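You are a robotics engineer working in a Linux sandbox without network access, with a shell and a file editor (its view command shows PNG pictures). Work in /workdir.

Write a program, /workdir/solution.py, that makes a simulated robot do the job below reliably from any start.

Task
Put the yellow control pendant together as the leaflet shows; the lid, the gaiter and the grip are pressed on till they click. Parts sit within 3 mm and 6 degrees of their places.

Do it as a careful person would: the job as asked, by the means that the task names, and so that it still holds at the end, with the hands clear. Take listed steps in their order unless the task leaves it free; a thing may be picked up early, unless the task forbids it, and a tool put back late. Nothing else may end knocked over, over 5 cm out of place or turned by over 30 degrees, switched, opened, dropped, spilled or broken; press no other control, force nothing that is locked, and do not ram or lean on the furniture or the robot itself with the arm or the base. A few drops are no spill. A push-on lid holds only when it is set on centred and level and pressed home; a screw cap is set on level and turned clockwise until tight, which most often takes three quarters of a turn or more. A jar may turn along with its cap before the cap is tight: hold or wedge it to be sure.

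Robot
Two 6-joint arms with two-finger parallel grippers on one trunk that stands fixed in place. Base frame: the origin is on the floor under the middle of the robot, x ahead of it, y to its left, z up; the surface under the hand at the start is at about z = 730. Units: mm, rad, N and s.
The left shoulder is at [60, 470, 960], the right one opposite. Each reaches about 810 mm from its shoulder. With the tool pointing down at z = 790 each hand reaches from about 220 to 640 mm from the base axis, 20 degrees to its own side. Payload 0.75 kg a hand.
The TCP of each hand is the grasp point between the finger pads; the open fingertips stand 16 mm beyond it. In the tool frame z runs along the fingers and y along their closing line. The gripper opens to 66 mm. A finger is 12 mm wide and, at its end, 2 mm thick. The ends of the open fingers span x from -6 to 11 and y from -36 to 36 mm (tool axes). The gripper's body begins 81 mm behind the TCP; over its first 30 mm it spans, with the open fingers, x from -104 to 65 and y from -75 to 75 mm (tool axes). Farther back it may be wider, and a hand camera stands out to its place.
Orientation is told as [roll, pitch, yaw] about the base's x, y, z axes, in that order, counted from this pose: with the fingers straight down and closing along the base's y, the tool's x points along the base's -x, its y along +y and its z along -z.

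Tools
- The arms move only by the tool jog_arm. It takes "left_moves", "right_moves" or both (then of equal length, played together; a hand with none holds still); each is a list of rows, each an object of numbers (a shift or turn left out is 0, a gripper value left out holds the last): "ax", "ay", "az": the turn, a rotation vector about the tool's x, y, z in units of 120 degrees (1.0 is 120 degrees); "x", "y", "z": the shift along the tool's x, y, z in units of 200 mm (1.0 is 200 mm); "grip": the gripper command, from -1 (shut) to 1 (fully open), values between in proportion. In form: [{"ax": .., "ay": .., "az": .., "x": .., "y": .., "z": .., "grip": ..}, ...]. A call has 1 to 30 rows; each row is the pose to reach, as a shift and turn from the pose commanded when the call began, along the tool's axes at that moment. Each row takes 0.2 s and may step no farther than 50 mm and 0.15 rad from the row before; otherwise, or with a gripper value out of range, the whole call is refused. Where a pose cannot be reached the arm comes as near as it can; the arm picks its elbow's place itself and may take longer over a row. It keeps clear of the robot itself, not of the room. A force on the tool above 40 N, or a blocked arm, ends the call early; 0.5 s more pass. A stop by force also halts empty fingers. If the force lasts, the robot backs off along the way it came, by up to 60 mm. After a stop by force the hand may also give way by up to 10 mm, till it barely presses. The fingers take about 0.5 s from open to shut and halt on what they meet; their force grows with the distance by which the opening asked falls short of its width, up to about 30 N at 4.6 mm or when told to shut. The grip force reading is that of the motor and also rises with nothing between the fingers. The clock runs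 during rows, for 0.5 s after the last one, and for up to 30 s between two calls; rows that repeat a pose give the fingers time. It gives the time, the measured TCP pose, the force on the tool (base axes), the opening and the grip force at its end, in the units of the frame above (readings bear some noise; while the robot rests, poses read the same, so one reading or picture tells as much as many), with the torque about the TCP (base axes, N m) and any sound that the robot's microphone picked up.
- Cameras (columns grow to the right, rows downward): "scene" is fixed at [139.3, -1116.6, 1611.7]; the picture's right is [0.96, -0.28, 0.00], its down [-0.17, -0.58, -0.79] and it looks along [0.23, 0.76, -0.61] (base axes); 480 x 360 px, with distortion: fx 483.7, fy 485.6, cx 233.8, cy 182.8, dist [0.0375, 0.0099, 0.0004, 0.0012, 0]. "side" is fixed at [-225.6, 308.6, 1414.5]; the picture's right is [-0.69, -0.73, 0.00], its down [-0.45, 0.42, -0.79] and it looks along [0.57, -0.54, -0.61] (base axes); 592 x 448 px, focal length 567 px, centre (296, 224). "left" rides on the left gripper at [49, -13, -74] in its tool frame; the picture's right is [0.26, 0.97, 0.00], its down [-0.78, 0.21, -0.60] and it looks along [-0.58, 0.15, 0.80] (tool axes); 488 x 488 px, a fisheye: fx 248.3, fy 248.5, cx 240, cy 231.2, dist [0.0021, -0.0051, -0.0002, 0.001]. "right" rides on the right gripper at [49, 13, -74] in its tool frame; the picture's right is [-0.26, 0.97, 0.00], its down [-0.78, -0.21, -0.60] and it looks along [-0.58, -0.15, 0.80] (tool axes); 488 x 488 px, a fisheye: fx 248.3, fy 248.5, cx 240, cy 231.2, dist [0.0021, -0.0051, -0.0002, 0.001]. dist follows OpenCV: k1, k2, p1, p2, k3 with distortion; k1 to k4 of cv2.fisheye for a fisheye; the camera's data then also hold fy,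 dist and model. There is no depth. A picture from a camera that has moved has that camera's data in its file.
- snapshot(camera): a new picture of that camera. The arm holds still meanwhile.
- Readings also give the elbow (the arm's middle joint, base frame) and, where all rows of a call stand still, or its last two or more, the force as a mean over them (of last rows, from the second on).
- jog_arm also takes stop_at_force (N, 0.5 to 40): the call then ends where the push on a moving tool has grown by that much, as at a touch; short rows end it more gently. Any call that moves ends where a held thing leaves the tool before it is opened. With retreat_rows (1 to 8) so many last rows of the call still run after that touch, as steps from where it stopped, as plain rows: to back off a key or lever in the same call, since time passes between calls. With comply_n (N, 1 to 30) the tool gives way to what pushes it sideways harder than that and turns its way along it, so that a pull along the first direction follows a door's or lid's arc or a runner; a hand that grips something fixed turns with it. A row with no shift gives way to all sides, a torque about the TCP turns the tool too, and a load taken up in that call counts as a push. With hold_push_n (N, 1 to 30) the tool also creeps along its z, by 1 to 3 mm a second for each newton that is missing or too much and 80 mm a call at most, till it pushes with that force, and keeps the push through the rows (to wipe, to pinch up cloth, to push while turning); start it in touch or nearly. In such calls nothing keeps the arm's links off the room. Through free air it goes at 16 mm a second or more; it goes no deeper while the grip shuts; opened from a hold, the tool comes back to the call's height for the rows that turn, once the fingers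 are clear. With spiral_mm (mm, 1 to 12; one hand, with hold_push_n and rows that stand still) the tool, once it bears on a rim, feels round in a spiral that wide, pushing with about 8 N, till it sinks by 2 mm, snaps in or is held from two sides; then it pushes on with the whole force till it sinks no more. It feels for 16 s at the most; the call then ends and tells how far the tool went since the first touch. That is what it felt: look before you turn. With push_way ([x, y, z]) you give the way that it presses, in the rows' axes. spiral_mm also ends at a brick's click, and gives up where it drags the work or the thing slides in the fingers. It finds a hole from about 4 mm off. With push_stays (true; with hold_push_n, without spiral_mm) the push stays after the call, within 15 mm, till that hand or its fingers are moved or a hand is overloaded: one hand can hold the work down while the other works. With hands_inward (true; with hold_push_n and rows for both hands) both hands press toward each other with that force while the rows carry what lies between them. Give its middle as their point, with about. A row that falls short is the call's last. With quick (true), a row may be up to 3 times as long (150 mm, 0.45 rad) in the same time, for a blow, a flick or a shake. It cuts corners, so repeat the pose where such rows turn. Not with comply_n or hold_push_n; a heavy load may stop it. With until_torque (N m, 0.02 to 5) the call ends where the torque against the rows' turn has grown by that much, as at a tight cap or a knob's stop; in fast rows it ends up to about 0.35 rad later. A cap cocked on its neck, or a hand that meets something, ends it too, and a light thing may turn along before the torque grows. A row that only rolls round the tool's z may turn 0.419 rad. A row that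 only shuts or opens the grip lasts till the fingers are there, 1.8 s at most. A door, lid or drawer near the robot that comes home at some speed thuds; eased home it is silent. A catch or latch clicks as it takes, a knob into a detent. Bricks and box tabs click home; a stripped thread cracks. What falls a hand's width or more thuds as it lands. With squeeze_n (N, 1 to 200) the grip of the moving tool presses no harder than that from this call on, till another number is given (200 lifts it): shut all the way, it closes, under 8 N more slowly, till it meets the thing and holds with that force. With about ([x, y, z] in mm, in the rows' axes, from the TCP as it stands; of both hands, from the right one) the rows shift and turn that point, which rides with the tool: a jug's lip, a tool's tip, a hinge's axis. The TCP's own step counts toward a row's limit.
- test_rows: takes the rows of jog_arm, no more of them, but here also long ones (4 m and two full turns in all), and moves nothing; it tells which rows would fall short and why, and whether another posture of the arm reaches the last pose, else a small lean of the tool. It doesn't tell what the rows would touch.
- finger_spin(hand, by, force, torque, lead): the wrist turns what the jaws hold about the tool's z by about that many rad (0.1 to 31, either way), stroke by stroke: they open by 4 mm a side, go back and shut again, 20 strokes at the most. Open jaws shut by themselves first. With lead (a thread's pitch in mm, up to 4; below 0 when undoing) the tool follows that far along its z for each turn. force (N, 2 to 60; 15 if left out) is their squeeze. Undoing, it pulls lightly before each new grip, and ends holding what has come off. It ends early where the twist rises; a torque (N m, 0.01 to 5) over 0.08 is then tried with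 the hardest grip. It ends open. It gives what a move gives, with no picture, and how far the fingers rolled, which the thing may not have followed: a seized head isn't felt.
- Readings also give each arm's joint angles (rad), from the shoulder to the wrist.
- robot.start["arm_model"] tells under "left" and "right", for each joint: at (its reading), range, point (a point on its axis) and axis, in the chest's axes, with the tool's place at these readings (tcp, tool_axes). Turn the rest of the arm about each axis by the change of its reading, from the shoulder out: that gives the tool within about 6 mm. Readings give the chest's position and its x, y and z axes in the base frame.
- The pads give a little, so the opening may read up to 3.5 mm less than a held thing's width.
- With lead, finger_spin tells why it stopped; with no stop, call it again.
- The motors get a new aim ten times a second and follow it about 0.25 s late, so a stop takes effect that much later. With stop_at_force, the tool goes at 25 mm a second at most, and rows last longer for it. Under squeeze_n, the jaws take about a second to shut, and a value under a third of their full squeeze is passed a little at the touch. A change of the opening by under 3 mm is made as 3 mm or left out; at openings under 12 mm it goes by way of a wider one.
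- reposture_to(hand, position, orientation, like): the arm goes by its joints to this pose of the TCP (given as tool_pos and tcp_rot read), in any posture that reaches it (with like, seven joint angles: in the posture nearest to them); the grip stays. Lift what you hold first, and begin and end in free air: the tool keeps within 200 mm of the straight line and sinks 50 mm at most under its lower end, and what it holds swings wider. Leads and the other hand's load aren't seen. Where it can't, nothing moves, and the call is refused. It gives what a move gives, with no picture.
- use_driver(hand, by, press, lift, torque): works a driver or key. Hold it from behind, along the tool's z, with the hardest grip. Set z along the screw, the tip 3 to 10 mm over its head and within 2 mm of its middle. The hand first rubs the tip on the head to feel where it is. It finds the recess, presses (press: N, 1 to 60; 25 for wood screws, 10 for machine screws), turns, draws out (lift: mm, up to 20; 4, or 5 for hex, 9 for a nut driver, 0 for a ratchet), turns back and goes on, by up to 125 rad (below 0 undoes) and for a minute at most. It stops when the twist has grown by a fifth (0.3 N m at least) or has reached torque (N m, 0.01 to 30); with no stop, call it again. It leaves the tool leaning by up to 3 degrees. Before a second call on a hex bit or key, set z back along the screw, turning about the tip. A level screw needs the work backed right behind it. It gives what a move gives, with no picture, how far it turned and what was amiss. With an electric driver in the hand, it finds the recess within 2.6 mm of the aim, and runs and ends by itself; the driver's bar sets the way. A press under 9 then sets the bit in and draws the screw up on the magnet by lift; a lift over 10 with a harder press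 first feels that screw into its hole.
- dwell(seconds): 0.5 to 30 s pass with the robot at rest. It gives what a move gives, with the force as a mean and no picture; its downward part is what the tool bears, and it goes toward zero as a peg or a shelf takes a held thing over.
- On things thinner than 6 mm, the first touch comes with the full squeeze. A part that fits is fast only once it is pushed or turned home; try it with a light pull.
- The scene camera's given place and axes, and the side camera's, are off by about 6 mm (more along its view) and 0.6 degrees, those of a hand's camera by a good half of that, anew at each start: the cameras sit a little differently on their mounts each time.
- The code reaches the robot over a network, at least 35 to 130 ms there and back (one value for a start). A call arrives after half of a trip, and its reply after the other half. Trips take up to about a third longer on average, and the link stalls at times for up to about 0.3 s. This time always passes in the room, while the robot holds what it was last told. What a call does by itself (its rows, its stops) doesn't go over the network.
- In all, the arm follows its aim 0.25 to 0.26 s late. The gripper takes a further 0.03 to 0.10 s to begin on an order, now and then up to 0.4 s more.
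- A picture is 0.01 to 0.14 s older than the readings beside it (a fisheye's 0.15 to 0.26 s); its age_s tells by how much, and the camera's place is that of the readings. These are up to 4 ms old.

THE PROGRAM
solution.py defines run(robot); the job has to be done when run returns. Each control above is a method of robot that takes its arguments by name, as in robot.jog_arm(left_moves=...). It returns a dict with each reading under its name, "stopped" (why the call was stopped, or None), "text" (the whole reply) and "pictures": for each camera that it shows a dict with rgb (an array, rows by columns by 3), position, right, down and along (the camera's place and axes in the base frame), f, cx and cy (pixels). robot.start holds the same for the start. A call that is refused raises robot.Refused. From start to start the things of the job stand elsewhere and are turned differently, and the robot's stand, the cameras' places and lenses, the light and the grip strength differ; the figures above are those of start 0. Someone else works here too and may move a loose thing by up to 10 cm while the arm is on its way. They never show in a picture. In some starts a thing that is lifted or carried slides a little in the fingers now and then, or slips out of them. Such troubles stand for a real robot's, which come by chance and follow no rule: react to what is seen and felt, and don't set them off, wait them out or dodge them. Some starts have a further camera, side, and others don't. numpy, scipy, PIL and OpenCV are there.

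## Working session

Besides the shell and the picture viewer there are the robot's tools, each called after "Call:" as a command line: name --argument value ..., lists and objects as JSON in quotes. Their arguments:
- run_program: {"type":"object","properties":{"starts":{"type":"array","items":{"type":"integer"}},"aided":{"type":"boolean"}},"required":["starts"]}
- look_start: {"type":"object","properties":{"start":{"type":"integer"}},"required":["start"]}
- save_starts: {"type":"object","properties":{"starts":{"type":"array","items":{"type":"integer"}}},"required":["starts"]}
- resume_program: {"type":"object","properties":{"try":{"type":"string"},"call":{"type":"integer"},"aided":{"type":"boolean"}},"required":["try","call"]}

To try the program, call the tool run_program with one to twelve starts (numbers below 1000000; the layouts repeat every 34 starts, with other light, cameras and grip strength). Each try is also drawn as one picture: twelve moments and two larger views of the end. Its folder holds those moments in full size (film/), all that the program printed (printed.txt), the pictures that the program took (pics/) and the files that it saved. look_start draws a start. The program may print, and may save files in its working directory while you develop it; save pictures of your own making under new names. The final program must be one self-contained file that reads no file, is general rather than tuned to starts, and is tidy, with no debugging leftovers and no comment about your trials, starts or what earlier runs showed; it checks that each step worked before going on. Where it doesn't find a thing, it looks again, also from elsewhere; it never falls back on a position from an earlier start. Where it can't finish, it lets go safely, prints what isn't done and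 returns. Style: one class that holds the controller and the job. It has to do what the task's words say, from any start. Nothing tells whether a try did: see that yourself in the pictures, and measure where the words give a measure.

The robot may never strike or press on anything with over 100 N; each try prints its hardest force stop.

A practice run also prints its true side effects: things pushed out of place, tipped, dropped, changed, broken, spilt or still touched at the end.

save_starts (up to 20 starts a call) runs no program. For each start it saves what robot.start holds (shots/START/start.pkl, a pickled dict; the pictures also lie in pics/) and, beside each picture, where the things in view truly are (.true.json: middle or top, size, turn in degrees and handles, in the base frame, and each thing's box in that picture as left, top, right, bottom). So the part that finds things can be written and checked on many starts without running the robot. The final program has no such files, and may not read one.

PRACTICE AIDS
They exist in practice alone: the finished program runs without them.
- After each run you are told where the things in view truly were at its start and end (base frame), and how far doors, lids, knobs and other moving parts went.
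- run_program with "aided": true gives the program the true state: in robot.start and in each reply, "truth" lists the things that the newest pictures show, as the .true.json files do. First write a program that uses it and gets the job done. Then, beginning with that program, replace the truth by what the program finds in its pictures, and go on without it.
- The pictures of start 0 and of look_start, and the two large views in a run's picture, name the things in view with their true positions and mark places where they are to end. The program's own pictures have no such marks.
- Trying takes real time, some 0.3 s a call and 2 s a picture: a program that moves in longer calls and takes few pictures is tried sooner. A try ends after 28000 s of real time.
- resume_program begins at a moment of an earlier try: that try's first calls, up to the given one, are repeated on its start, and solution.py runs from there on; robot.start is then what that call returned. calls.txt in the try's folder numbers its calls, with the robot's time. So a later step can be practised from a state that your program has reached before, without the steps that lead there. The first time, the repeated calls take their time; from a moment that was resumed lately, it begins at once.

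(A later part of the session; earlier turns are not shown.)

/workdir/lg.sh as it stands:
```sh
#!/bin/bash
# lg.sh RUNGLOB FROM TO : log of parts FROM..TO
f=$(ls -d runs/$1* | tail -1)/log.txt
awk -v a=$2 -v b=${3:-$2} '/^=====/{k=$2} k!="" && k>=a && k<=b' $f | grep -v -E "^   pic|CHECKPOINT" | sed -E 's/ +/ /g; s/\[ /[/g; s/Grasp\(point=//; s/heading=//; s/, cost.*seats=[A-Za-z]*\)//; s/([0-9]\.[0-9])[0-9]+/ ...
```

Call:
run_program --starts '[216,218,219,220,223,224,225,228,204,206,221,237]' --aided true

```text
start 216: the program ran to its end; ended at 1099 s after 642 calls; force stops 0; side effects: none; picture: runs/047_start216/film.png
truly, at the start (base frame, mm): pendant case middle [420.0, -160.0, 754.0], turned -90.0 degrees; slot grommet middle [415.0, -390.0, 739.0], turned -154.0 degrees; damper ring middle [275.0, -230.0, 736.0], turned -44.0 degrees; slot grommet middle [303.0, -357.0, 739.0], turned 94.0 degrees; damper ring middle [350.0, -309.0, 736.0], turned 138.0 degrees; joystick board middle [429.0, 151.0, 777.0], turned 101.0 degrees; rubber keypad middle [527.0, -231.0, 744.0], turned 114.0 degrees; lid gasket middle [516.0, 97.0, 744.0], turned -84.0 degrees; clamp collar middle [284.0, -114.0, 734.0], turned -155.0 degrees; pendant lid middle [271.0, 86.0, 738.0], turned -82.0 degrees; stick gaiter middle [528.0, -74.0, 747.0], turned -27.0 degrees; stick grip middle [377.0, -492.0, 743.0], turned -95.0 degrees; wooden board rest middle [478.0, 93.0, 736.0], turned -84.0 degrees
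truly, at the end (base frame, mm): pendant case middle [420.0, -160.0, 754.0], turned -90.0 degrees; slot grommet middle [420.0, -250.0, 765.0], turned -90.0 degrees; damper ring middle [420.0, -98.0, 752.0], turned -38.0 degrees; slot grommet middle [420.0, -70.0, 765.0], turned -90.0 degrees; damper ring middle [420.0, -222.0, 752.0], turned 97.0 degrees; joystick board middle [420.0, -160.0, 795.0], turned -90.0 degrees; rubber keypad middle [420.0, -136.0, 774.0], turned -90.0 degrees; lid gasket middle [420.0, -160.0, 776.0], turned 90.0 degrees; clamp collar middle [419.0, -195.0, 791.0], turned -124.0 degrees; pendant lid middle [420.0, -160.0, 779.0], turned -90.0 degrees; stick gaiter middle [420.0, -195.0, 800.0], turned -112.0 degrees; stick grip middle [420.0, -195.0, 832.0], turned 77.0 degrees; wooden board rest middle [478.0, 94.0, 736.0], turned -84.0 degrees; pendant leaflet middle [696.0, -204.0, 863.0], turned -83.0 degrees
[669.2] the gasket slipped out of the fingers
The pendant is put together. cpu 87

start 218: the program ran to its end; ended at 1214 s after 640 calls; force stops 0; side effects: none; picture: runs/047_start218/film.png
truly, at the start (base frame, mm): pendant case middle [470.0, -160.0, 754.0], turned -90.0 degrees; slot grommet middle [313.0, -188.0, 739.0], turned -31.0 degrees; damper ring middle [468.0, -374.0, 736.0], turned 46.0 degrees; slot grommet middle [321.0, -324.0, 739.0], turned -114.0 degrees; damper ring middle [337.0, -398.0, 736.0], turned 162.0 degrees; joystick board middle [477.0, 116.0, 779.0], turned -97.0 degrees; rubber keypad middle [596.0, -431.0, 744.0], turned 30.0 degrees; lid gasket middle [537.0, 108.0, 744.0], turned -106.0 degrees; clamp collar middle [357.0, -63.0, 734.0], turned 51.0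 degrees; pendant lid middle [349.0, 101.0, 738.0], turned -75.0 degrees; stick gaiter middle [575.0, -258.0, 747.0], turned -17.0 degrees; stick grip middle [592.0, -52.0, 743.0], turned -104.0 degrees; wooden board rest middle [500.0, 118.0, 736.0], turned -106.0 degrees; pendant leaflet middle [741.0, -106.0, 863.0], turned -94.0 degrees
truly, at the end (base frame, mm): pendant case middle [470.0, -160.0, 754.0], turned -90.0 degrees; slot grommet middle [470.0, -70.0, 765.0], turned 90.0 degrees; damper ring middle [470.0, -98.0, 752.0], turned -59.0 degrees; slot grommet middle [470.0, -250.0, 765.0], turned -90.0 degrees; damper ring middle [470.0, -222.0, 752.0], turned 9.0 degrees; joystick board middle [470.0, -159.0, 795.0], turned -90.0 degrees; rubber keypad middle [470.0, -135.0, 774.0], turned 90.0 degrees; lid gasket middle [470.0, -160.0, 776.0], turned -90.0 degrees; clamp collar middle [469.0, -195.0, 791.0], turned 165.0 degrees; pendant lid middle [470.0, -160.0, 779.0], turned -90.0 degrees; stick gaiter middle [470.0, -195.0, 800.0], turned 140.0 degrees; stick grip middle [470.0, -194.0, 832.0], turned 124.0 degrees; wooden board rest middle [498.0, 117.0, 736.0], turned -107.0 degrees
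[116.2] the slot grommet slipped out of the fingers
[886.6] the gaiter slipped out of the fingers
The pendant is put together. cpu 149

start 219: the program ran to its end; ended at 1053 s after 610 calls; force stops 0; side effects: none; picture: runs/047_start219/film.png
truly, at the start (base frame, mm): pendant case middle [372.0, -198.0, 754.0], turned -90.0 degrees; slot grommet middle [332.0, -490.0, 739.0], turned -131.0 degrees; damper ring middle [499.0, -418.0, 736.0], turned 19.0 degrees; slot grommet middle [387.0, -375.0, 739.0], turned 78.0 degrees; damper ring middle [226.0, -371.0, 736.0], turned -149.0 degrees; joystick board middle [372.0, 131.0, 777.0], turned 72.0 degrees; rubber keypad middle [355.0, -435.0, 744.0], turned 146.0 degrees; lid gasket middle [435.0, 53.0, 744.0], turned -96.0 degrees; clamp collar middle [256.0, -271.0, 734.0], turned -78.0 degrees; pendant lid middle [214.0, 33.0, 738.0], turned -78.0 degrees; stick gaiter middle [473.0, -236.0, 747.0], turned 159.0 degrees; stick grip middle [233.0, -184.0, 743.0], turned 165.0 degrees; wooden board rest middle [397.0, 57.0, 736.0], turned -96.0 degrees; pendant leaflet middle [642.0, -231.0, 863.0], turned -87.0 degrees
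truly, at the end (base frame, mm): pendant case middle [372.0, -198.0, 754.0], turned -90.0 degrees; slot grommet middle [371.0, -108.0, 765.0], turned 90.0 degrees; damper ring middle [373.0, -260.0, 752.0], turned 99.0 degrees; slot grommet middle [373.0, -288.0, 765.0], turned 90.0 degrees; damper ring middle [372.0, -136.0, 752.0], turned -147.0 degrees; joystick board middle [372.0, -198.0, 795.0], turned -90.0 degrees; rubber keypad middle [372.0, -173.0, 774.0], turned 90.0 degrees; lid gasket middle [372.0, -198.0, 776.0], turned 90.0 degrees; clamp collar middle [372.0, -233.0, 791.0], turned 90.0 degrees; pendant lid middle [372.0, -198.0, 779.0], turned -90.0 degrees; stick gaiter middle [373.0, -233.0, 800.0], turned -175.0 degrees; stick grip middle [373.0, -233.0, 832.0], turned 165.0 degrees; wooden board rest middle [395.0, 56.0, 736.0], turned -96.0 degrees; pendant leaflet middle [642.0, -231.0, 863.0], turned -87.0 degrees
The pendant is put together. cpu 92

start 220: the program ran to its end; ended at 1073 s after 634 calls; force stops 0; side effects: none; picture: runs/047_start220/film.png
truly, at the start (base frame, mm): pendant case middle [395.0, -117.0, 754.0], turned 91.0 degrees; slot grommet middle [527.0, -130.0, 739.0], turned -88.0 degrees; damper ring middle [446.0, -259.0, 736.0], turned 3.0 degrees; slot grommet middle [274.0, -354.0, 739.0], turned -37.0 degrees; damper ring middle [472.0, -174.0, 736.0], turned -144.0 degrees; joystick board middle [442.0, 205.0, 774.0], turned -117.0 degrees; rubber keypad middle [258.0, -112.0, 744.0], turned -77.0 degrees; lid gasket middle [487.0, 100.0, 744.0], turned -90.0 degrees; clamp collar middle [364.0, -437.0, 734.0], turned -92.0 degrees; pendant lid middle [304.0, 160.0, 738.0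], turned 79.0 degrees; stick gaiter middle [605.0, -349.0, 747.0], turned 74.0 degrees; stick grip middle [409.0, -338.0, 743.0], turned 88.0 degrees; wooden board rest middle [449.0, 100.0, 736.0], turned -90.0 degrees; pendant leaflet middle [680.0, -48.0, 863.0], turned -92.0 degrees
truly, at the end (base frame, mm): pendant case middle [395.0, -117.0, 754.0], turned 91.0 degrees; slot grommet middle [395.0, -208.0, 765.0], turned 91.0 degrees; damper ring middle [395.0, -180.0, 752.0], turned 83.0 degrees; slot grommet middle [394.0, -27.0, 765.0], turned 91.0 degrees; damper ring middle [394.0, -55.0, 752.0], turned -97.0 degrees; joystick board middle [395.0, -118.0, 795.0], turned 91.0 degrees; rubber keypad middle [395.0, -142.0, 774.0], turned 91.0 degrees; lid gasket middle [395.0, -118.0, 776.0], turned 91.0 degrees; clamp collar middle [394.0, -83.0, 791.0], turned 101.0 degrees; pendant lid middle [395.0, -117.0, 779.0], turned 90.0 degrees; stick gaiter middle [394.0, -82.0, 800.0], turned -170.0 degrees; stick grip middle [394.0, -83.0, 832.0], turned 165.0 degrees; wooden board rest middle [449.0, 100.0, 736.0], turned -90.0 degrees
The pendant is put together. cpu 101

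start 223: the program ran to its end; ended at 1283 s after 726 calls; force stops 3, the hardest at 46 N; side effects: none; picture: runs/047_start223/film.png
truly, at the start (base frame, mm): pendant case middle [413.0, -110.0, 754.0], turned 117.0 degrees; slot grommet middle [277.0, -243.0, 739.0], turned 79.0 degrees; damper ring middle [459.0, -266.0, 736.0], turned 157.0 degrees; slot grommet middle [226.0, -153.0, 739.0], turned -12.0 degrees; damper ring middle [262.0, -299.0, 736.0], turned -157.0 degrees; joystick board middle [382.0, 147.0, 779.0], turned -82.0 degrees; rubber keypad middle [344.0, -315.0, 744.0], turned -170.0 degrees; lid gasket middle [464.0, 159.0, 744.0], turned -82.0 degrees; clamp collar middle [196.0, -58.0, 734.0], turned 42.0 degrees; pendant lid middle [233.0, 174.0, 738.0], turned -117.0 degrees; stick gaiter middle [354.0, -446.0, 747.0], turned 170.0 degrees; stick grip middle [217.0, -329.0, 743.0], turned 78.0 degrees; wooden board rest middle [427.0, 153.0, 736.0], turned -82.0 degrees; pendant leaflet middle [634.0, -87.0, 863.0], turned -88.0 degrees; mould leaflet middle [590.0, -741.0, 863.0], turned 0.0 degrees
truly, at the end (base frame, mm): pendant case middle [412.0, -110.0, 754.0], turned 117.0 degrees; slot grommet middle [453.0, -190.0, 765.0], turned 117.0 degrees; damper ring middle [441.0, -166.0, 752.0], turned -98.0 degrees; slot grommet middle [371.0, -30.0, 765.0], turned 117.0 degrees; damper ring middle [384.0, -55.0, 752.0], turned 80.0 degrees; joystick board middle [412.0, -110.0, 795.0], turned 117.0 degrees; rubber keypad middle [424.0, -132.0, 774.0], turned -63.0 degrees; lid gasket middle [412.0, -111.0, 776.0], turned -63.0 degrees; clamp collar middle [395.0, -79.0, 791.0], turned -152.0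 degrees; pendant lid middle [412.0, -110.0, 779.0], turned 118.0 degrees; stick gaiter middle [396.0, -79.0, 800.0], turned 139.0 degrees; stick grip middle [396.0, -79.0, 832.0], turned -74.0 degrees; wooden board rest middle [426.0, 155.0, 736.0], turned -82.0 degrees; pendant leaflet middle [634.0, -87.0, 863.0], turned -88.0 degrees
truly, parts that move: stapler arm turns from 0 (shut) to 9 (open) degrees: -0 at the start, -0 to -0 on the way, -0 at the end
[938.1] the lid does not go into its seat
The pendant is put together. cpu 128

start 224: the program ran to its end; ended at 1057 s after 616 calls; force stops 0; side effects: none; picture: runs/047_start224/film.png
truly, at the start (base frame, mm): pendant case middle [462.0, -122.0, 754.0], turned -91.0 degrees; slot grommet middle [373.0, -400.0, 739.0], turned 8.0 degrees; damper ring middle [591.0, -35.0, 736.0], turned 111.0 degrees; slot grommet middle [575.0, -241.0, 739.0], turned 70.0 degrees; damper ring middle [543.0, -406.0, 736.0], turned 8.0 degrees; joystick board middle [443.0, 116.0, 779.0], turned -96.0 degrees; rubber keypad middle [282.0, -324.0, 744.0], turned -20.0 degrees; lid gasket middle [533.0, 136.0, 744.0], turned -77.0 degrees; clamp collar middle [588.0, -117.0, 734.0], turned -178.0 degrees; pendant lid middle [363.0, 138.0, 738.0], turned 86.0 degrees; stick gaiter middle [296.0, -165.0, 747.0], turned -8.0 degrees; stick grip middle [361.0, -47.0, 743.0], turned -14.0 degrees; wooden board rest middle [496.0, 127.0, 736.0], turned -77.0 degrees; pendant leaflet middle [747.0, -131.0, 863.0], turned -87.0 degrees
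truly, at the end (base frame, mm): pendant case middle [462.0, -122.0, 754.0], turned -91.0 degrees; slot grommet middle [460.0, -213.0, 765.0], turned 89.0 degrees; damper ring middle [461.0, -184.0, 752.0], turned -126.0 degrees; slot grommet middle [465.0, -32.0, 765.0], turned 88.0 degrees; damper ring middle [464.0, -60.0, 752.0], turned 116.0 degrees; joystick board middle [462.0, -123.0, 795.0], turned -91.0 degrees; rubber keypad middle [463.0, -98.0, 774.0], turned -91.0 degrees; lid gasket middle [462.0, -122.0, 776.0], turned 89.0 degrees; clamp collar middle [462.0, -158.0, 791.0], turned -138.0 degrees; pendant lid middle [462.0, -122.0, 779.0], turned -91.0 degrees; stick gaiter middle [462.0, -157.0, 800.0], turned 111.0 degrees; stick grip middle [462.0, -158.0, 832.0], turned -108.0 degrees; wooden board rest middle [496.0, 127.0, 736.0], turned -77.0 degrees
The pendant is put together. cpu 112

start 225: the program ran to its end; ended at 478 s after 195 calls; force stops 0; side effects: none; picture: runs/047_start225/film.png
truly, at the start (base frame, mm): pendant case middle [520.0, -110.0, 754.0], turned -90.0 degrees; slot grommet middle [376.0, -104.0, 739.0], turned -94.0 degrees; damper ring middle [620.0, -131.0, 736.0], turned 168.0 degrees; slot grommet middle [500.0, -315.0, 739.0], turned 152.0 degrees; damper ring middle [598.0, -315.0, 736.0], turned 144.0 degrees; joystick board middle [503.0, 126.0, 779.0], turned -106.0 degrees; rubber keypad middle [628.0, -207.0, 744.0], turned -69.0 degrees; lid gasket middle [590.0, 137.0, 744.0], turned -102.0 degrees; clamp collar middle [379.0, -160.0, 734.0], turned -100.0 degrees; pendant lid middle [368.0, 128.0, 738.0], turned -88.0 degrees; stick gaiter middle [530.0, -395.0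, 747.0], turned 179.0 degrees; stick grip middle [489.0, -270.0, 743.0], turned -13.0 degrees; wooden board rest middle [553.0, 146.0, 736.0], turned -102.0 degrees
truly, at the end (base frame, mm): pendant case middle [520.0, -110.0, 754.0], turned -90.0 degrees; slot grommet middle [520.0, -200.0, 765.0], turned -90.0 degrees; damper ring middle [511.0, -51.0, 753.0], turned 117.0 degrees; slot grommet middle [520.0, -20.0, 765.0], turned 90.0 degrees; damper ring middle [598.0, -315.0, 736.0], turned 144.0 degrees; joystick board middle [503.0, 126.0, 779.0], turned -106.0 degrees; rubber keypad middle [628.0, -207.0, 744.0], turned -69.0 degrees; lid gasket middle [590.0, 137.0, 744.0], turned -102.0 degrees; clamp collar middle [379.0, -160.0, 734.0], turned -100.0 degrees; pendant lid middle [368.0, 128.0, 738.0], turned -88.0 degrees; stick gaiter middle [530.0, -395.0, 747.0], turned 179.0 degrees; stick grip middle [489.0, -270.0, 743.0], turned -13.0 degrees; wooden board rest middle [553.0, 146.0, 736.0], turned -102.0 degrees
[293.6] the damper ring slipped out of the fingers
[313.1] the fallen damper ring is out of reach
[356.7] the fallen damper ring is out of reach
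[400.2] the fallen damper ring is out of reach
[443.7] the fallen damper ring is out of reach
Stopped: the damper ring slipped out of the fingers, the fallen damper ring is out of reach. Not fit cpu 167

start 228: the program ran to its end; ended at 1085 s after 633 calls; force stops 0; side effects: none; picture: runs/047_start228/film.png
truly, at the start (base frame, mm): pendant case middle [517.0, -126.0, 754.0], turned -89.0 degrees; slot grommet middle [429.0, -427.0, 739.0], turned -29.0 degrees; damper ring middle [529.0, -290.0, 736.0], turned -16.0 degrees; slot grommet middle [359.0, -19.0, 739.0], turned -163.0 degrees; damper ring middle [586.0, -358.0, 736.0], turned 166.0 degrees; joystick board middle [623.0, 36.0, 771.0], turned -102.0 degrees; rubber keypad middle [412.0, 1.0, 744.0], turned -90.0 degrees; lid gasket middle [567.0, 107.0, 744.0], turned -98.0 degrees; clamp collar middle [401.0, -148.0, 734.0], turned -124.0 degrees; pendant lid middle [365.0, 141.0, 738.0], turned -104.0 degrees; stick gaiter middle [355.0, -289.0, 747.0], turned -49.0 degrees; stick grip middle [610.0, -177.0, 743.0], turned -156.0 degrees; wooden board rest middle [530.0, 112.0, 736.0], turned -98.0 degrees
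truly, at the end (base frame, mm): pendant case middle [517.0, -126.0, 754.0], turned -89.0 degrees; slot grommet middle [516.0, -36.0, 765.0], turned -89.0 degrees; damper ring middle [517.0, -64.0, 752.0], turned -96.0 degrees; slot grommet middle [518.0, -217.0, 765.0], turned -89.0 degrees; damper ring middle [517.0, -188.0, 752.0], turned -80.0 degrees; joystick board middle [517.0, -126.0, 795.0], turned -89.0 degrees; rubber keypad middle [517.0, -101.0, 774.0], turned -90.0 degrees; lid gasket middle [517.0, -126.0, 776.0], turned -89.0 degrees; clamp collar middle [517.0, -162.0, 791.0], turned -64.0 degrees; pendant lid middle [517.0, -126.0, 779.0], turned -89.0 degrees; stick gaiter middle [518.0, -161.0, 800.0], turned -79.0 degrees; stick grip middle [517.0, -161.0, 832.0], turned 126.0 degrees; wooden board rest middle [527.0, 112.0, 736.0], turned -98.0 degrees
The pendant is put together. cpu 98

start 204: the program ran to its end; ended at 1035 s after 605 calls; force stops 0; side effects: none; picture: runs/047_start204/film.png
truly, at the start (base frame, mm): pendant case middle [457.0, -210.0, 754.0], turned -91.0 degrees; slot grommet middle [482.0, -45.0, 739.0], turned 117.0 degrees; damper ring middle [422.0, -397.0, 736.0], turned 44.0 degrees; slot grommet middle [324.0, -331.0, 739.0], turned -62.0 degrees; damper ring middle [335.0, -393.0, 736.0], turned 25.0 degrees; joystick board middle [613.0, 96.0, 771.0], turned -99.0 degrees; rubber keypad middle [557.0, -278.0, 744.0], turned 163.0 degrees; lid gasket middle [545.0, 58.0, 744.0], turned -93.0 degrees; clamp collar middle [305.0, -183.0, 734.0], turned -87.0 degrees; pendant lid middle [341.0, 84.0, 738.0], turned -71.0 degrees; stick gaiter middle [503.0, -376.0, 747.0],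 turned 86.0 degrees; stick grip middle [372.0, -192.0, 743.0], turned 31.0 degrees; wooden board rest middle [507.0, 60.0, 736.0], turned -93.0 degrees
truly, at the end (base frame, mm): pendant case middle [457.0, -210.0, 754.0], turned -91.0 degrees; slot grommet middle [459.0, -120.0, 765.0], turned 89.0 degrees; damper ring middle [458.0, -147.0, 752.0], turned 149.0 degrees; slot grommet middle [455.0, -299.0, 765.0], turned -91.0 degrees; damper ring middle [455.0, -272.0, 752.0], turned 96.0 degrees; joystick board middle [457.0, -209.0, 795.0], turned -92.0 degrees; rubber keypad middle [458.0, -185.0, 774.0], turned -92.0 degrees; lid gasket middle [457.0, -209.0, 776.0], turned -91.0 degrees; clamp collar middle [455.0, -245.0, 791.0], turned 26.0 degrees; pendant lid middle [457.0, -210.0, 779.0], turned -91.0 degrees; stick gaiter middle [456.0, -245.0, 800.0], turned 114.0 degrees; stick grip middle [456.0, -244.0, 832.0], turned -72.0 degrees; wooden board rest middle [505.0, 61.0, 736.0], turned -93.0 degrees; pendant leaflet middle [746.0, -259.0, 863.0], turned -82.0 degrees
truly, parts that move: stapler arm turns from 0 (shut) to 9 (open) degrees: -0 at the start, -0 to -0 on the way, -0 at the end
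The pendant is put together. cpu 122

start 206: the program ran to its end; ended at 1062 s after 623 calls; force stops 0; side effects: none; picture: runs/047_start206/film.png
truly, at the start (base frame, mm): pendant case middle [520.0, -110.0, 754.0], turned -90.0 degrees; slot grommet middle [612.0, -73.0, 739.0], turned -49.0 degrees; damper ring middle [651.0, -321.0, 736.0], turned -82.0 degrees; slot grommet middle [359.0, -303.0, 739.0], turned -10.0 degrees; damper ring middle [670.0, -241.0, 736.0], turned 45.0 degrees; joystick board middle [497.0, 220.0, 778.0], turned 75.0 degrees; rubber keypad middle [540.0, -267.0, 744.0], turned 120.0 degrees; lid gasket middle [570.0, 138.0, 744.0], turned -108.0 degrees; clamp collar middle [361.0, -59.0, 734.0], turned 62.0 degrees; pendant lid middle [330.0, 95.0, 738.0], turned -92.0 degrees; stick gaiter middle [499.0, -431.0, 747.0], turned 147.0 degrees; stick grip middle [569.0, -460.0, 743.0], turned 162.0 degrees; wooden board rest middle [533.0, 149.0, 736.0], turned -108.0 degrees; pendant leaflet middle [747.0, 7.0, 863.0], turned -88.0 degrees
truly, at the end (base frame, mm): pendant case middle [520.0, -110.0, 754.0], turned -90.0 degrees; slot grommet middle [519.0, -20.0, 765.0], turned -90.0 degrees; damper ring middle [520.0, -48.0, 752.0], turned -53.0 degrees; slot grommet middle [520.0, -200.0, 765.0], turned -90.0 degrees; damper ring middle [520.0, -172.0, 752.0], turned 68.0 degrees; joystick board middle [520.0, -110.0, 795.0], turned -90.0 degrees; rubber keypad middle [520.0, -85.0, 774.0], turned 90.0 degrees; lid gasket middle [520.0, -110.0, 776.0], turned -90.0 degrees; clamp collar middle [519.0, -146.0, 791.0], turned -36.0 degrees; pendant lid middle [520.0, -110.0, 779.0],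 turned -90.0 degrees; stick gaiter middle [520.0, -145.0, 800.0], turned 51.0 degrees; stick grip middle [520.0, -145.0, 832.0], turned 120.0 degrees; wooden board rest middle [532.0, 149.0, 736.0], turned -107.0 degrees
The pendant is put together. cpu 83

start 221: the program ran to its end; ended at 1921 s after 905 calls; force stops 4, the hardest at 42 N; side effects: none; picture: runs/047_start221/film.png
truly, at the start (base frame, mm): pendant case middle [544.0, -107.0, 754.0], turned -90.0 degrees; slot grommet middle [332.0, -157.0, 739.0], turned -62.0 degrees; damper ring middle [539.0, -257.0, 736.0], turned -129.0 degrees; slot grommet middle [380.0, -354.0, 739.0], turned -17.0 degrees; damper ring middle [503.0, -274.0, 736.0], turned 100.0 degrees; joystick board middle [466.0, 113.0, 779.0], turned 96.0 degrees; rubber keypad middle [441.0, -351.0, 744.0], turned -90.0 degrees; lid gasket middle [558.0, 140.0, 744.0], turned -80.0 degrees; clamp collar middle [417.0, -193.0, 734.0], turned 70.0 degrees; pendant lid middle [328.0, 77.0, 738.0], turned -93.0 degrees; stick gaiter middle [329.0, -212.0, 747.0], turned 98.0 degrees; stick grip middle [405.0, -10.0, 743.0], turned -158.0 degrees; wooden board rest middle [521.0, 134.0, 736.0], turned -80.0 degrees
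truly, at the end (base frame, mm): pendant case middle [544.0, -107.0, 754.0], turned -90.0 degrees; slot grommet middle [545.0, -17.0, 765.0], turned 90.0 degrees; damper ring middle [544.0, -169.0, 752.0], turned -81.0 degrees; slot grommet middle [544.0, -197.0, 765.0], turned 90.0 degrees; damper ring middle [544.0, -45.0, 752.0], turned 34.0 degrees; joystick board middle [531.0, -280.0, 741.0], turned -18.0 degrees; rubber keypad middle [503.0, -298.0, 741.0], turned -178.0 degrees; lid gasket middle [544.0, -107.0, 776.0], turned -90.0 degrees; clamp collar middle [417.0, -193.0, 734.0], turned 70.0 degrees; pendant lid middle [561.0, -127.0, 779.0], turned -102.0 degrees; stick gaiter middle [329.0, -212.0, 747.0], turned 98.0 degrees; stick grip middle [404.0, -8.0, 743.0], turned -160.0 degrees; wooden board rest middle [520.0, 135.0, 736.0], turned -80.0 degrees
[704.8] the gasket slipped out of the fingers
[753.4] the fingers got no good hold of the gasket
[876.4] the gasket lies askew
[1000.2] the lid slipped out of the fingers
[1127.5] the lid has slid too far in the fingers
[1234.7] the lid has slid too far in the fingers
[1374.0] the lid has slid too far in the fingers
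[1436.8] the lid is out of reach
[1523.8] the fingers got no good hold of the lid
[1557.5] the fingers cpu 288

start 237: the program ran to its end; ended at 967 s after 574 calls; force stops 0; side effects: none; picture: runs/047_start237/film.png
truly, at the start (base frame, mm): pendant case middle [408.0, -111.0, 754.0], turned -93.0 degrees; slot grommet middle [239.0, -114.0, 739.0], turned 133.0 degrees; damper ring middle [537.0, -177.0, 736.0], turned 165.0 degrees; slot grommet middle [306.0, -428.0, 739.0], turned 41.0 degrees; damper ring middle [224.0, -303.0, 736.0], turned -118.0 degrees; joystick board middle [371.0, 144.0, 779.0], turned -73.0 degrees; rubber keypad middle [510.0, -252.0, 744.0], turned 9.0 degrees; lid gasket middle [453.0, 117.0, 744.0], turned -90.0 degrees; clamp collar middle [512.0, -76.0, 734.0], turned 71.0 degrees; pendant lid middle [256.0, 42.0, 738.0], turned -109.0 degrees; stick gaiter middle [424.0, -340.0, 747.0], turned 49.0 degrees; stick grip middle [379.0, -268.0, 743.0], turned -154.0 degrees; wooden board rest middle [415.0, 117.0, 736.0], turned -90.0 degrees; pendant leaflet middle [686.0, -70.0, 863.0], turned -83.0 degrees
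truly, at the end (base frame, mm): pendant case middle [408.0, -111.0, 754.0], turned -93.0 degrees; slot grommet middle [403.0, -201.0, 765.0], turned -93.0 degrees; damper ring middle [411.0, -49.0, 752.0], turned 169.0 degrees; slot grommet middle [413.0, -21.0, 765.0], turned -93.0 degrees; damper ring middle [406.0, -173.0, 752.0], turned 52.0 degrees; joystick board middle [408.0, -111.0, 795.0], turned -93.0 degrees; rubber keypad middle [410.0, -86.0, 774.0], turned -93.0 degrees; lid gasket middle [408.0, -111.0, 776.0], turned 87.0 degrees; clamp collar middle [406.0, -146.0, 791.0], turned 66.0 degrees; pendant lid middle [408.0, -111.0, 779.0], turned -93.0 degrees; stick gaiter middle [407.0, -146.0, 800.0], turned 62.0 degrees; stick grip middle [407.0, -146.0, 832.0], turned 112.0 degrees; wooden board rest middle [414.0, 118.0, 736.0], turned -90.0 degrees
The pendant is put together. cpu 91
```

```bash
cd /workdir; ./lg.sh 047_start225 2 | grep -v -E "locate case|travel" | head -34; echo; ./lg.sh 047_start221 7 | grep -v -E "step|locate case|travel" | head -62
```

```text
===== 2 damper ring cpu 28
[254.5] PLAN damper ring right 0.8 (0, 0, 3.5) 16 26.0 None
[261.4] locate damper ring 0.9 0.9 [-0.3 -0.8 -0.1 -0.1 -0.0 0.0]
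[272.1] at grasp [-0.4 0.8 -0.3] [-3.7 -2.5 1. ]
[274.5] closed 14.5 3.1 [0.6 2.7 -0.3] [-1.3 -0.8 0.7]
[275.9] load 0.8 True [0.2 1.0 0.1 -0.3 0.0 1.1] 14.5
[287.1] load 0.7 True [-0.0 0.1 0.0 -3.4 -0.1 -0.0] 14.5
 STOP 168 stopped in row 7 (right hand): the held thing left the tool; the commanded pose is now the measured one
 WIDTH 168 right 14.5 -> 0.0 11.5 t 293.6
[293.6] SLIP damper ring [513.3 -52.9 797.6 ]
[293.6] TROUBLE the damper ring slipped out of the fingers TRUE [3. -1. 43.1] yaw 4 tilt 0 at [519.0, -51.0, 795.0]
[302.4] SHORT [-3.1 -8. 9.3 0.0 0.0 0.0] [0.4 1.0 0.6 0.4 1.4 0.8]
 MOVED damper ring [519.0, -51.0, 795.0] 124.0 0 -> [511.0, -51.0, 753.0] 117.0 90
[313.1] examine damper ring 0.6 err [0. -5. 1.] yaw -1 tilt 86/90
[313.1] TROUBLE the fallen damper ring is out of reach TRUE [3. -9. 1.1] yaw -3 tilt 90 at [511.0, -51.0, 753.0]
[356.7] examine damper ring 0.6 err [1. -5. 1.] yaw 1 tilt 92/90
[356.7] TROUBLE the fallen damper ring is out of reach TRUE [3. -9. 1.1] yaw -3 tilt 90 at [511.0, -51.0, 753.0]
[400.2] examine damper ring 0.6 err [2. -4. -1.] yaw 1 tilt 92/90
[400.2] TROUBLE the fallen damper ring is out of reach TRUE [3. -9. 1.1] yaw -3 tilt 90 at [511.0, -51.0, 753.0]
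[443.7] examine damper ring 0.6 err [2. -4. -0.] yaw -1 tilt 84/90
[443.7] TROUBLE the fallen damper ring is out of reach TRUE [3. -9. 1.1] yaw -3 tilt 90 at [511.0, -51.0, 753.0]
Stopped: the damper ring slipped out of the fingers, the fallen damper ring is out of reach. Not fitted: damper ring, damper ring, joystick board, key

===== 7 lid cpu 87
[950.8] PLAN lid right 0.9 (0, 0, 6.3) 54 18.9 None
[960.8] locate lid 0.9 0.9 [2.7 -1.9 -0.3 0.2 -8.5 -1.7]
[973.8] at grasp [-0.2 0.2 0.2] [-2.2 -2.9 1.1]
[975.2] closed 53.3 32.6 [-0.0 1.2 -0.4] [-1.2 -2.3 0.9]
[976.6] load 0.8 True [-1.4 0.1 0.5 2.0 3.8 1.7] 53.3
[979.8] load 0.8 True [0.0 0.0 0.0 1.7 0.5 0.4] 53.3
[989.7] load 0.8 True [-0.0 -0.0 0.0 1.1 1.3 0.4 ] 53.3
 STOP 533 stopped in row 9 (right hand): the held thing left the tool; the commanded pose is now the measured one
 WIDTH 533 right 53.3 -> 0.0 23.5 t 1000.2
[1000.2] SLIP lid [545.2 -110.3 803.1]
[1000.2] TROUBLE the lid slipped out of the fingers TRUE [3. 1. 13.2] yaw 0 tilt 1 at [545.0, -110.0, 792.0]
[1005.3] SHORT [2.9 -10. 8.4 0.0 0.0 0.0] [0.3 0.6 1.5 1.0 0.7 0.0]
 MOVED pendant lid [545.0, -110.0, 792.0] -90.0 1 -> [542.0, -186.0, 791.0] -27.0 6
 MOVED joystick board [544.0, -108.0, 795.0] -90.0 0 -> [544.0, -186.0, 815.0] -27.0 0
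 MOVED rubber keypad [544.0, -83.0, 774.0] 89.0 0 -> [521.0, -175.0, 794.0] 153.0 0
[1017.1] examine lid 0.4 err [-20. 15. -3.] yaw 0 tilt 6/6
[1017.1] PLAN lid right 1.2 (30, 0, 6.3) 54 5.3 None
[1028.7] locate lid 0.5 0.5 [1.5 1.0 1.1 -0.9 -3.3 -9.2]
[1042.4] at grasp [0.0 0.8 -0.8] [0.6 1.5 1. ]
[1043.8] closed 53.3 32.9 [-0.0 1.0 -1.7] [0.2 -0.3 4.3]
[1045.2] load 0.5 True [-0.9 -0.1 0.0 1.2 -6.4 6.1] 53.3
[1049.2] load 0.4 False [-0.0 -0.1 -0.2 0.8 -5.5 2.3] 53.3
 MOVED joystick board [543.0, -186.0, 815.0] -26.0 0 -> [544.0, -189.0, 815.0] -16.0 0
 MOVED rubber keypad [520.0, -175.0, 794.0] 154.0 0 -> [520.0, -182.0, 793.0] 164.0 1
[1071.4] load 0.4 True [2.1 -0.1 -4.1 -0.9 -206.4 6.1] 53.3
 WIDTH 567 right 53.3 -> 53.6 32.4 t 1077.6
 WIDTH 568 right 53.6 -> 53.3 32.7 t 1080.0
 WIDTH 569 right 53.3 -> 52.9 32.7 t 1082.3
[1087.1] lined up [-0.1 2.0 12.8] [3.7 -6.4 -0.7]
[1088.1] down 9 [0.2 2.6 12.7] [-4.6 -2.9 33.2] 52.9
 MOVED rubber keypad [520.0, -182.0, 793.0] 164.0 1 -> [519.0, -185.0, 793.0] 165.0 1
[1088.1] load 0.2 False [2.4 -0.1 2.0 1.4 -214.0 10.5 ] 52.9
[1088.1] glance 0.2 [-1.9 -0.3 0. 1.4 -1.1 5.9]
[1095.2] wiggle 1 [0.7 3.1 12.2] [-0.9 -0.4 35. ] 52.9
[1095.2] load 0.2 False [2.4 -0.2 2.5 3.0 -210.0 15.3] 52.9
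[1095.2] glance 0.3 [-2.3 -0.3 -0.1 0.8 -2.1 4.3]
[1102.4] wiggle 2 [0.7 3.2 11.6] [-1.6 0.8 31.6] 52.9
[1102.4] load 0.2 False [2.6 -0.3 3.3 4.9 -202.4 17.9] 52.9
[1102.4] glance 0.3 [-2.5 -0.3 -0.1 0.2 -1.8 4.9]
 WIDTH 578 right 52.9 -> 50.0 32.5 t 1109.5
[1109.5] wiggle 3 [-0.5 0.3 5.1] [2.6 4.3 24.1] 50.0
[1109.5] load 0.2 False None 50.0
[1109.5] glance 0.1 [-2.5 -0.3 -0.2 -1.2 -0.3 7.5]
[1116.5] wiggle 4 [-0.6 -0.2 4.6] [1.1 3.1 27.4] 49.7
[1116.5] load 0.2 False None 49.7
[1116.5] glance 0.2 [-1.8 -0.3 -0.0 -0.4 -0.2 8.0]
[1123.5] wiggle 5 [-0.9 -1.1 4.5] [2.3 1.2 28.2] 49.7
[1126.3] press 12 [-0.0 -0.1 0.1] [-0.9 1. -0.0] [0.8 2.6 38.3] 49.7
 STOP 585 stopped in row 4 (right hand): the force on the tool passed its limit at 42 N (the readings are from after the stop); the commanded pose is 
[1127.5] press 20 [-0.2 0.3 0.1] [1.2 2. 1.8] [-0.9 -0.7 5.1] 49.7
[1127.5] load 0.2 False None 49.7
[1127.5] end [-1.1 -0.7 4.8]
[1127.5] TROUBLE the lid has slid too far in the fingers TRUE [22. -1. 19.2] yaw 0 tilt 12 at [543.0, -129.0, 798.0]
[1132.9] load 0.2 False None 49.7
[1132.9] locate collar 0.1 0.1 [-1.1 0.1 -0.0 0.0 -0.0 0. ]
[1140.8] aside [0.2 0.8 -0.0] [-2.1 -3.3 3.8]
 MOVED pendant lid [368.0, -78.0, 783.0] -75.0 10 -> [362.0, -81.0, 738.0] -74.0 0
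[1149.6] suspect lid 0.9 0.9 err [4. 1. 0.] yaw 0 tilt 0/0
[1165.4] examine lid 0.8 err [2. 1. 2.] yaw 0 tilt 0/0
[1165.4] PLAN lid right 0.9 (0, 0, 6.3) 54 18.5 None
[1178.0] locate lid 0.8 0.8 [0.7 -0.4 0.0 0.0 -2.8 -1.2]
```

```bash
cd /workdir && ls && wc -l src/*.py
```

```text
__pycache__
base.py
big.py
build.py
cal_006_start9.pkl
case_fit.pkl
cmpload.py
det0.pkl
det1.pkl
dev_solution.py
droptest.py
dv.py
ed.py
eng.py
final.py
fit_case.py
fit_finger.py
fitparts.py
fv.py
hv.py
kp_views.pkl
kv.py
lg.sh
loadstat.py
mos.py
mount9.pkl
o0.txt
o1.txt
old_linkage.py
pics
pv.py
rs.sh
runs
shots
slides.py
slips.py
solution.py
src
src_b038
src_b039
src_b042
src_b047
src_ctx3
src_ctx4
src_ctx5
src_ctx6
src_ctx8
src_ctx9
start0
survey_poses.pkl
sv.py
sv2.py
t1.py
t10.py
t11.py
t12.py
t13.py
t14.py
t15.py
t16.py
t17.py
t18.py
t19.py
t2.py
t20.py
t21.py
t22.py
t23.py
t24.py
t25.py
t26.py
t27.py
t28.py
t29.py
t3.py
t30.py
t31.py
t32.py
t33.py
t34.py
t35.py
t36.py
t37.py
t38.py
t39.py
t4.py
t40.py
t41.py
t42.py
t43.py
t5.py
t5b.py
t6.py
t7.py
t8.py
t9.py
tab.py
tab.txt
truth_all.pkl
v
zoff.pkl
   311 src/a_geom.py
    31 src/b_pal.py
   263 src/c_vision.py
   111 src/d_arm.py
   275 src/e_shapes.py
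   492 src/f_ctl.py
   131 src/g_plan.py
   347 src/h_job.py
  1961 total
```

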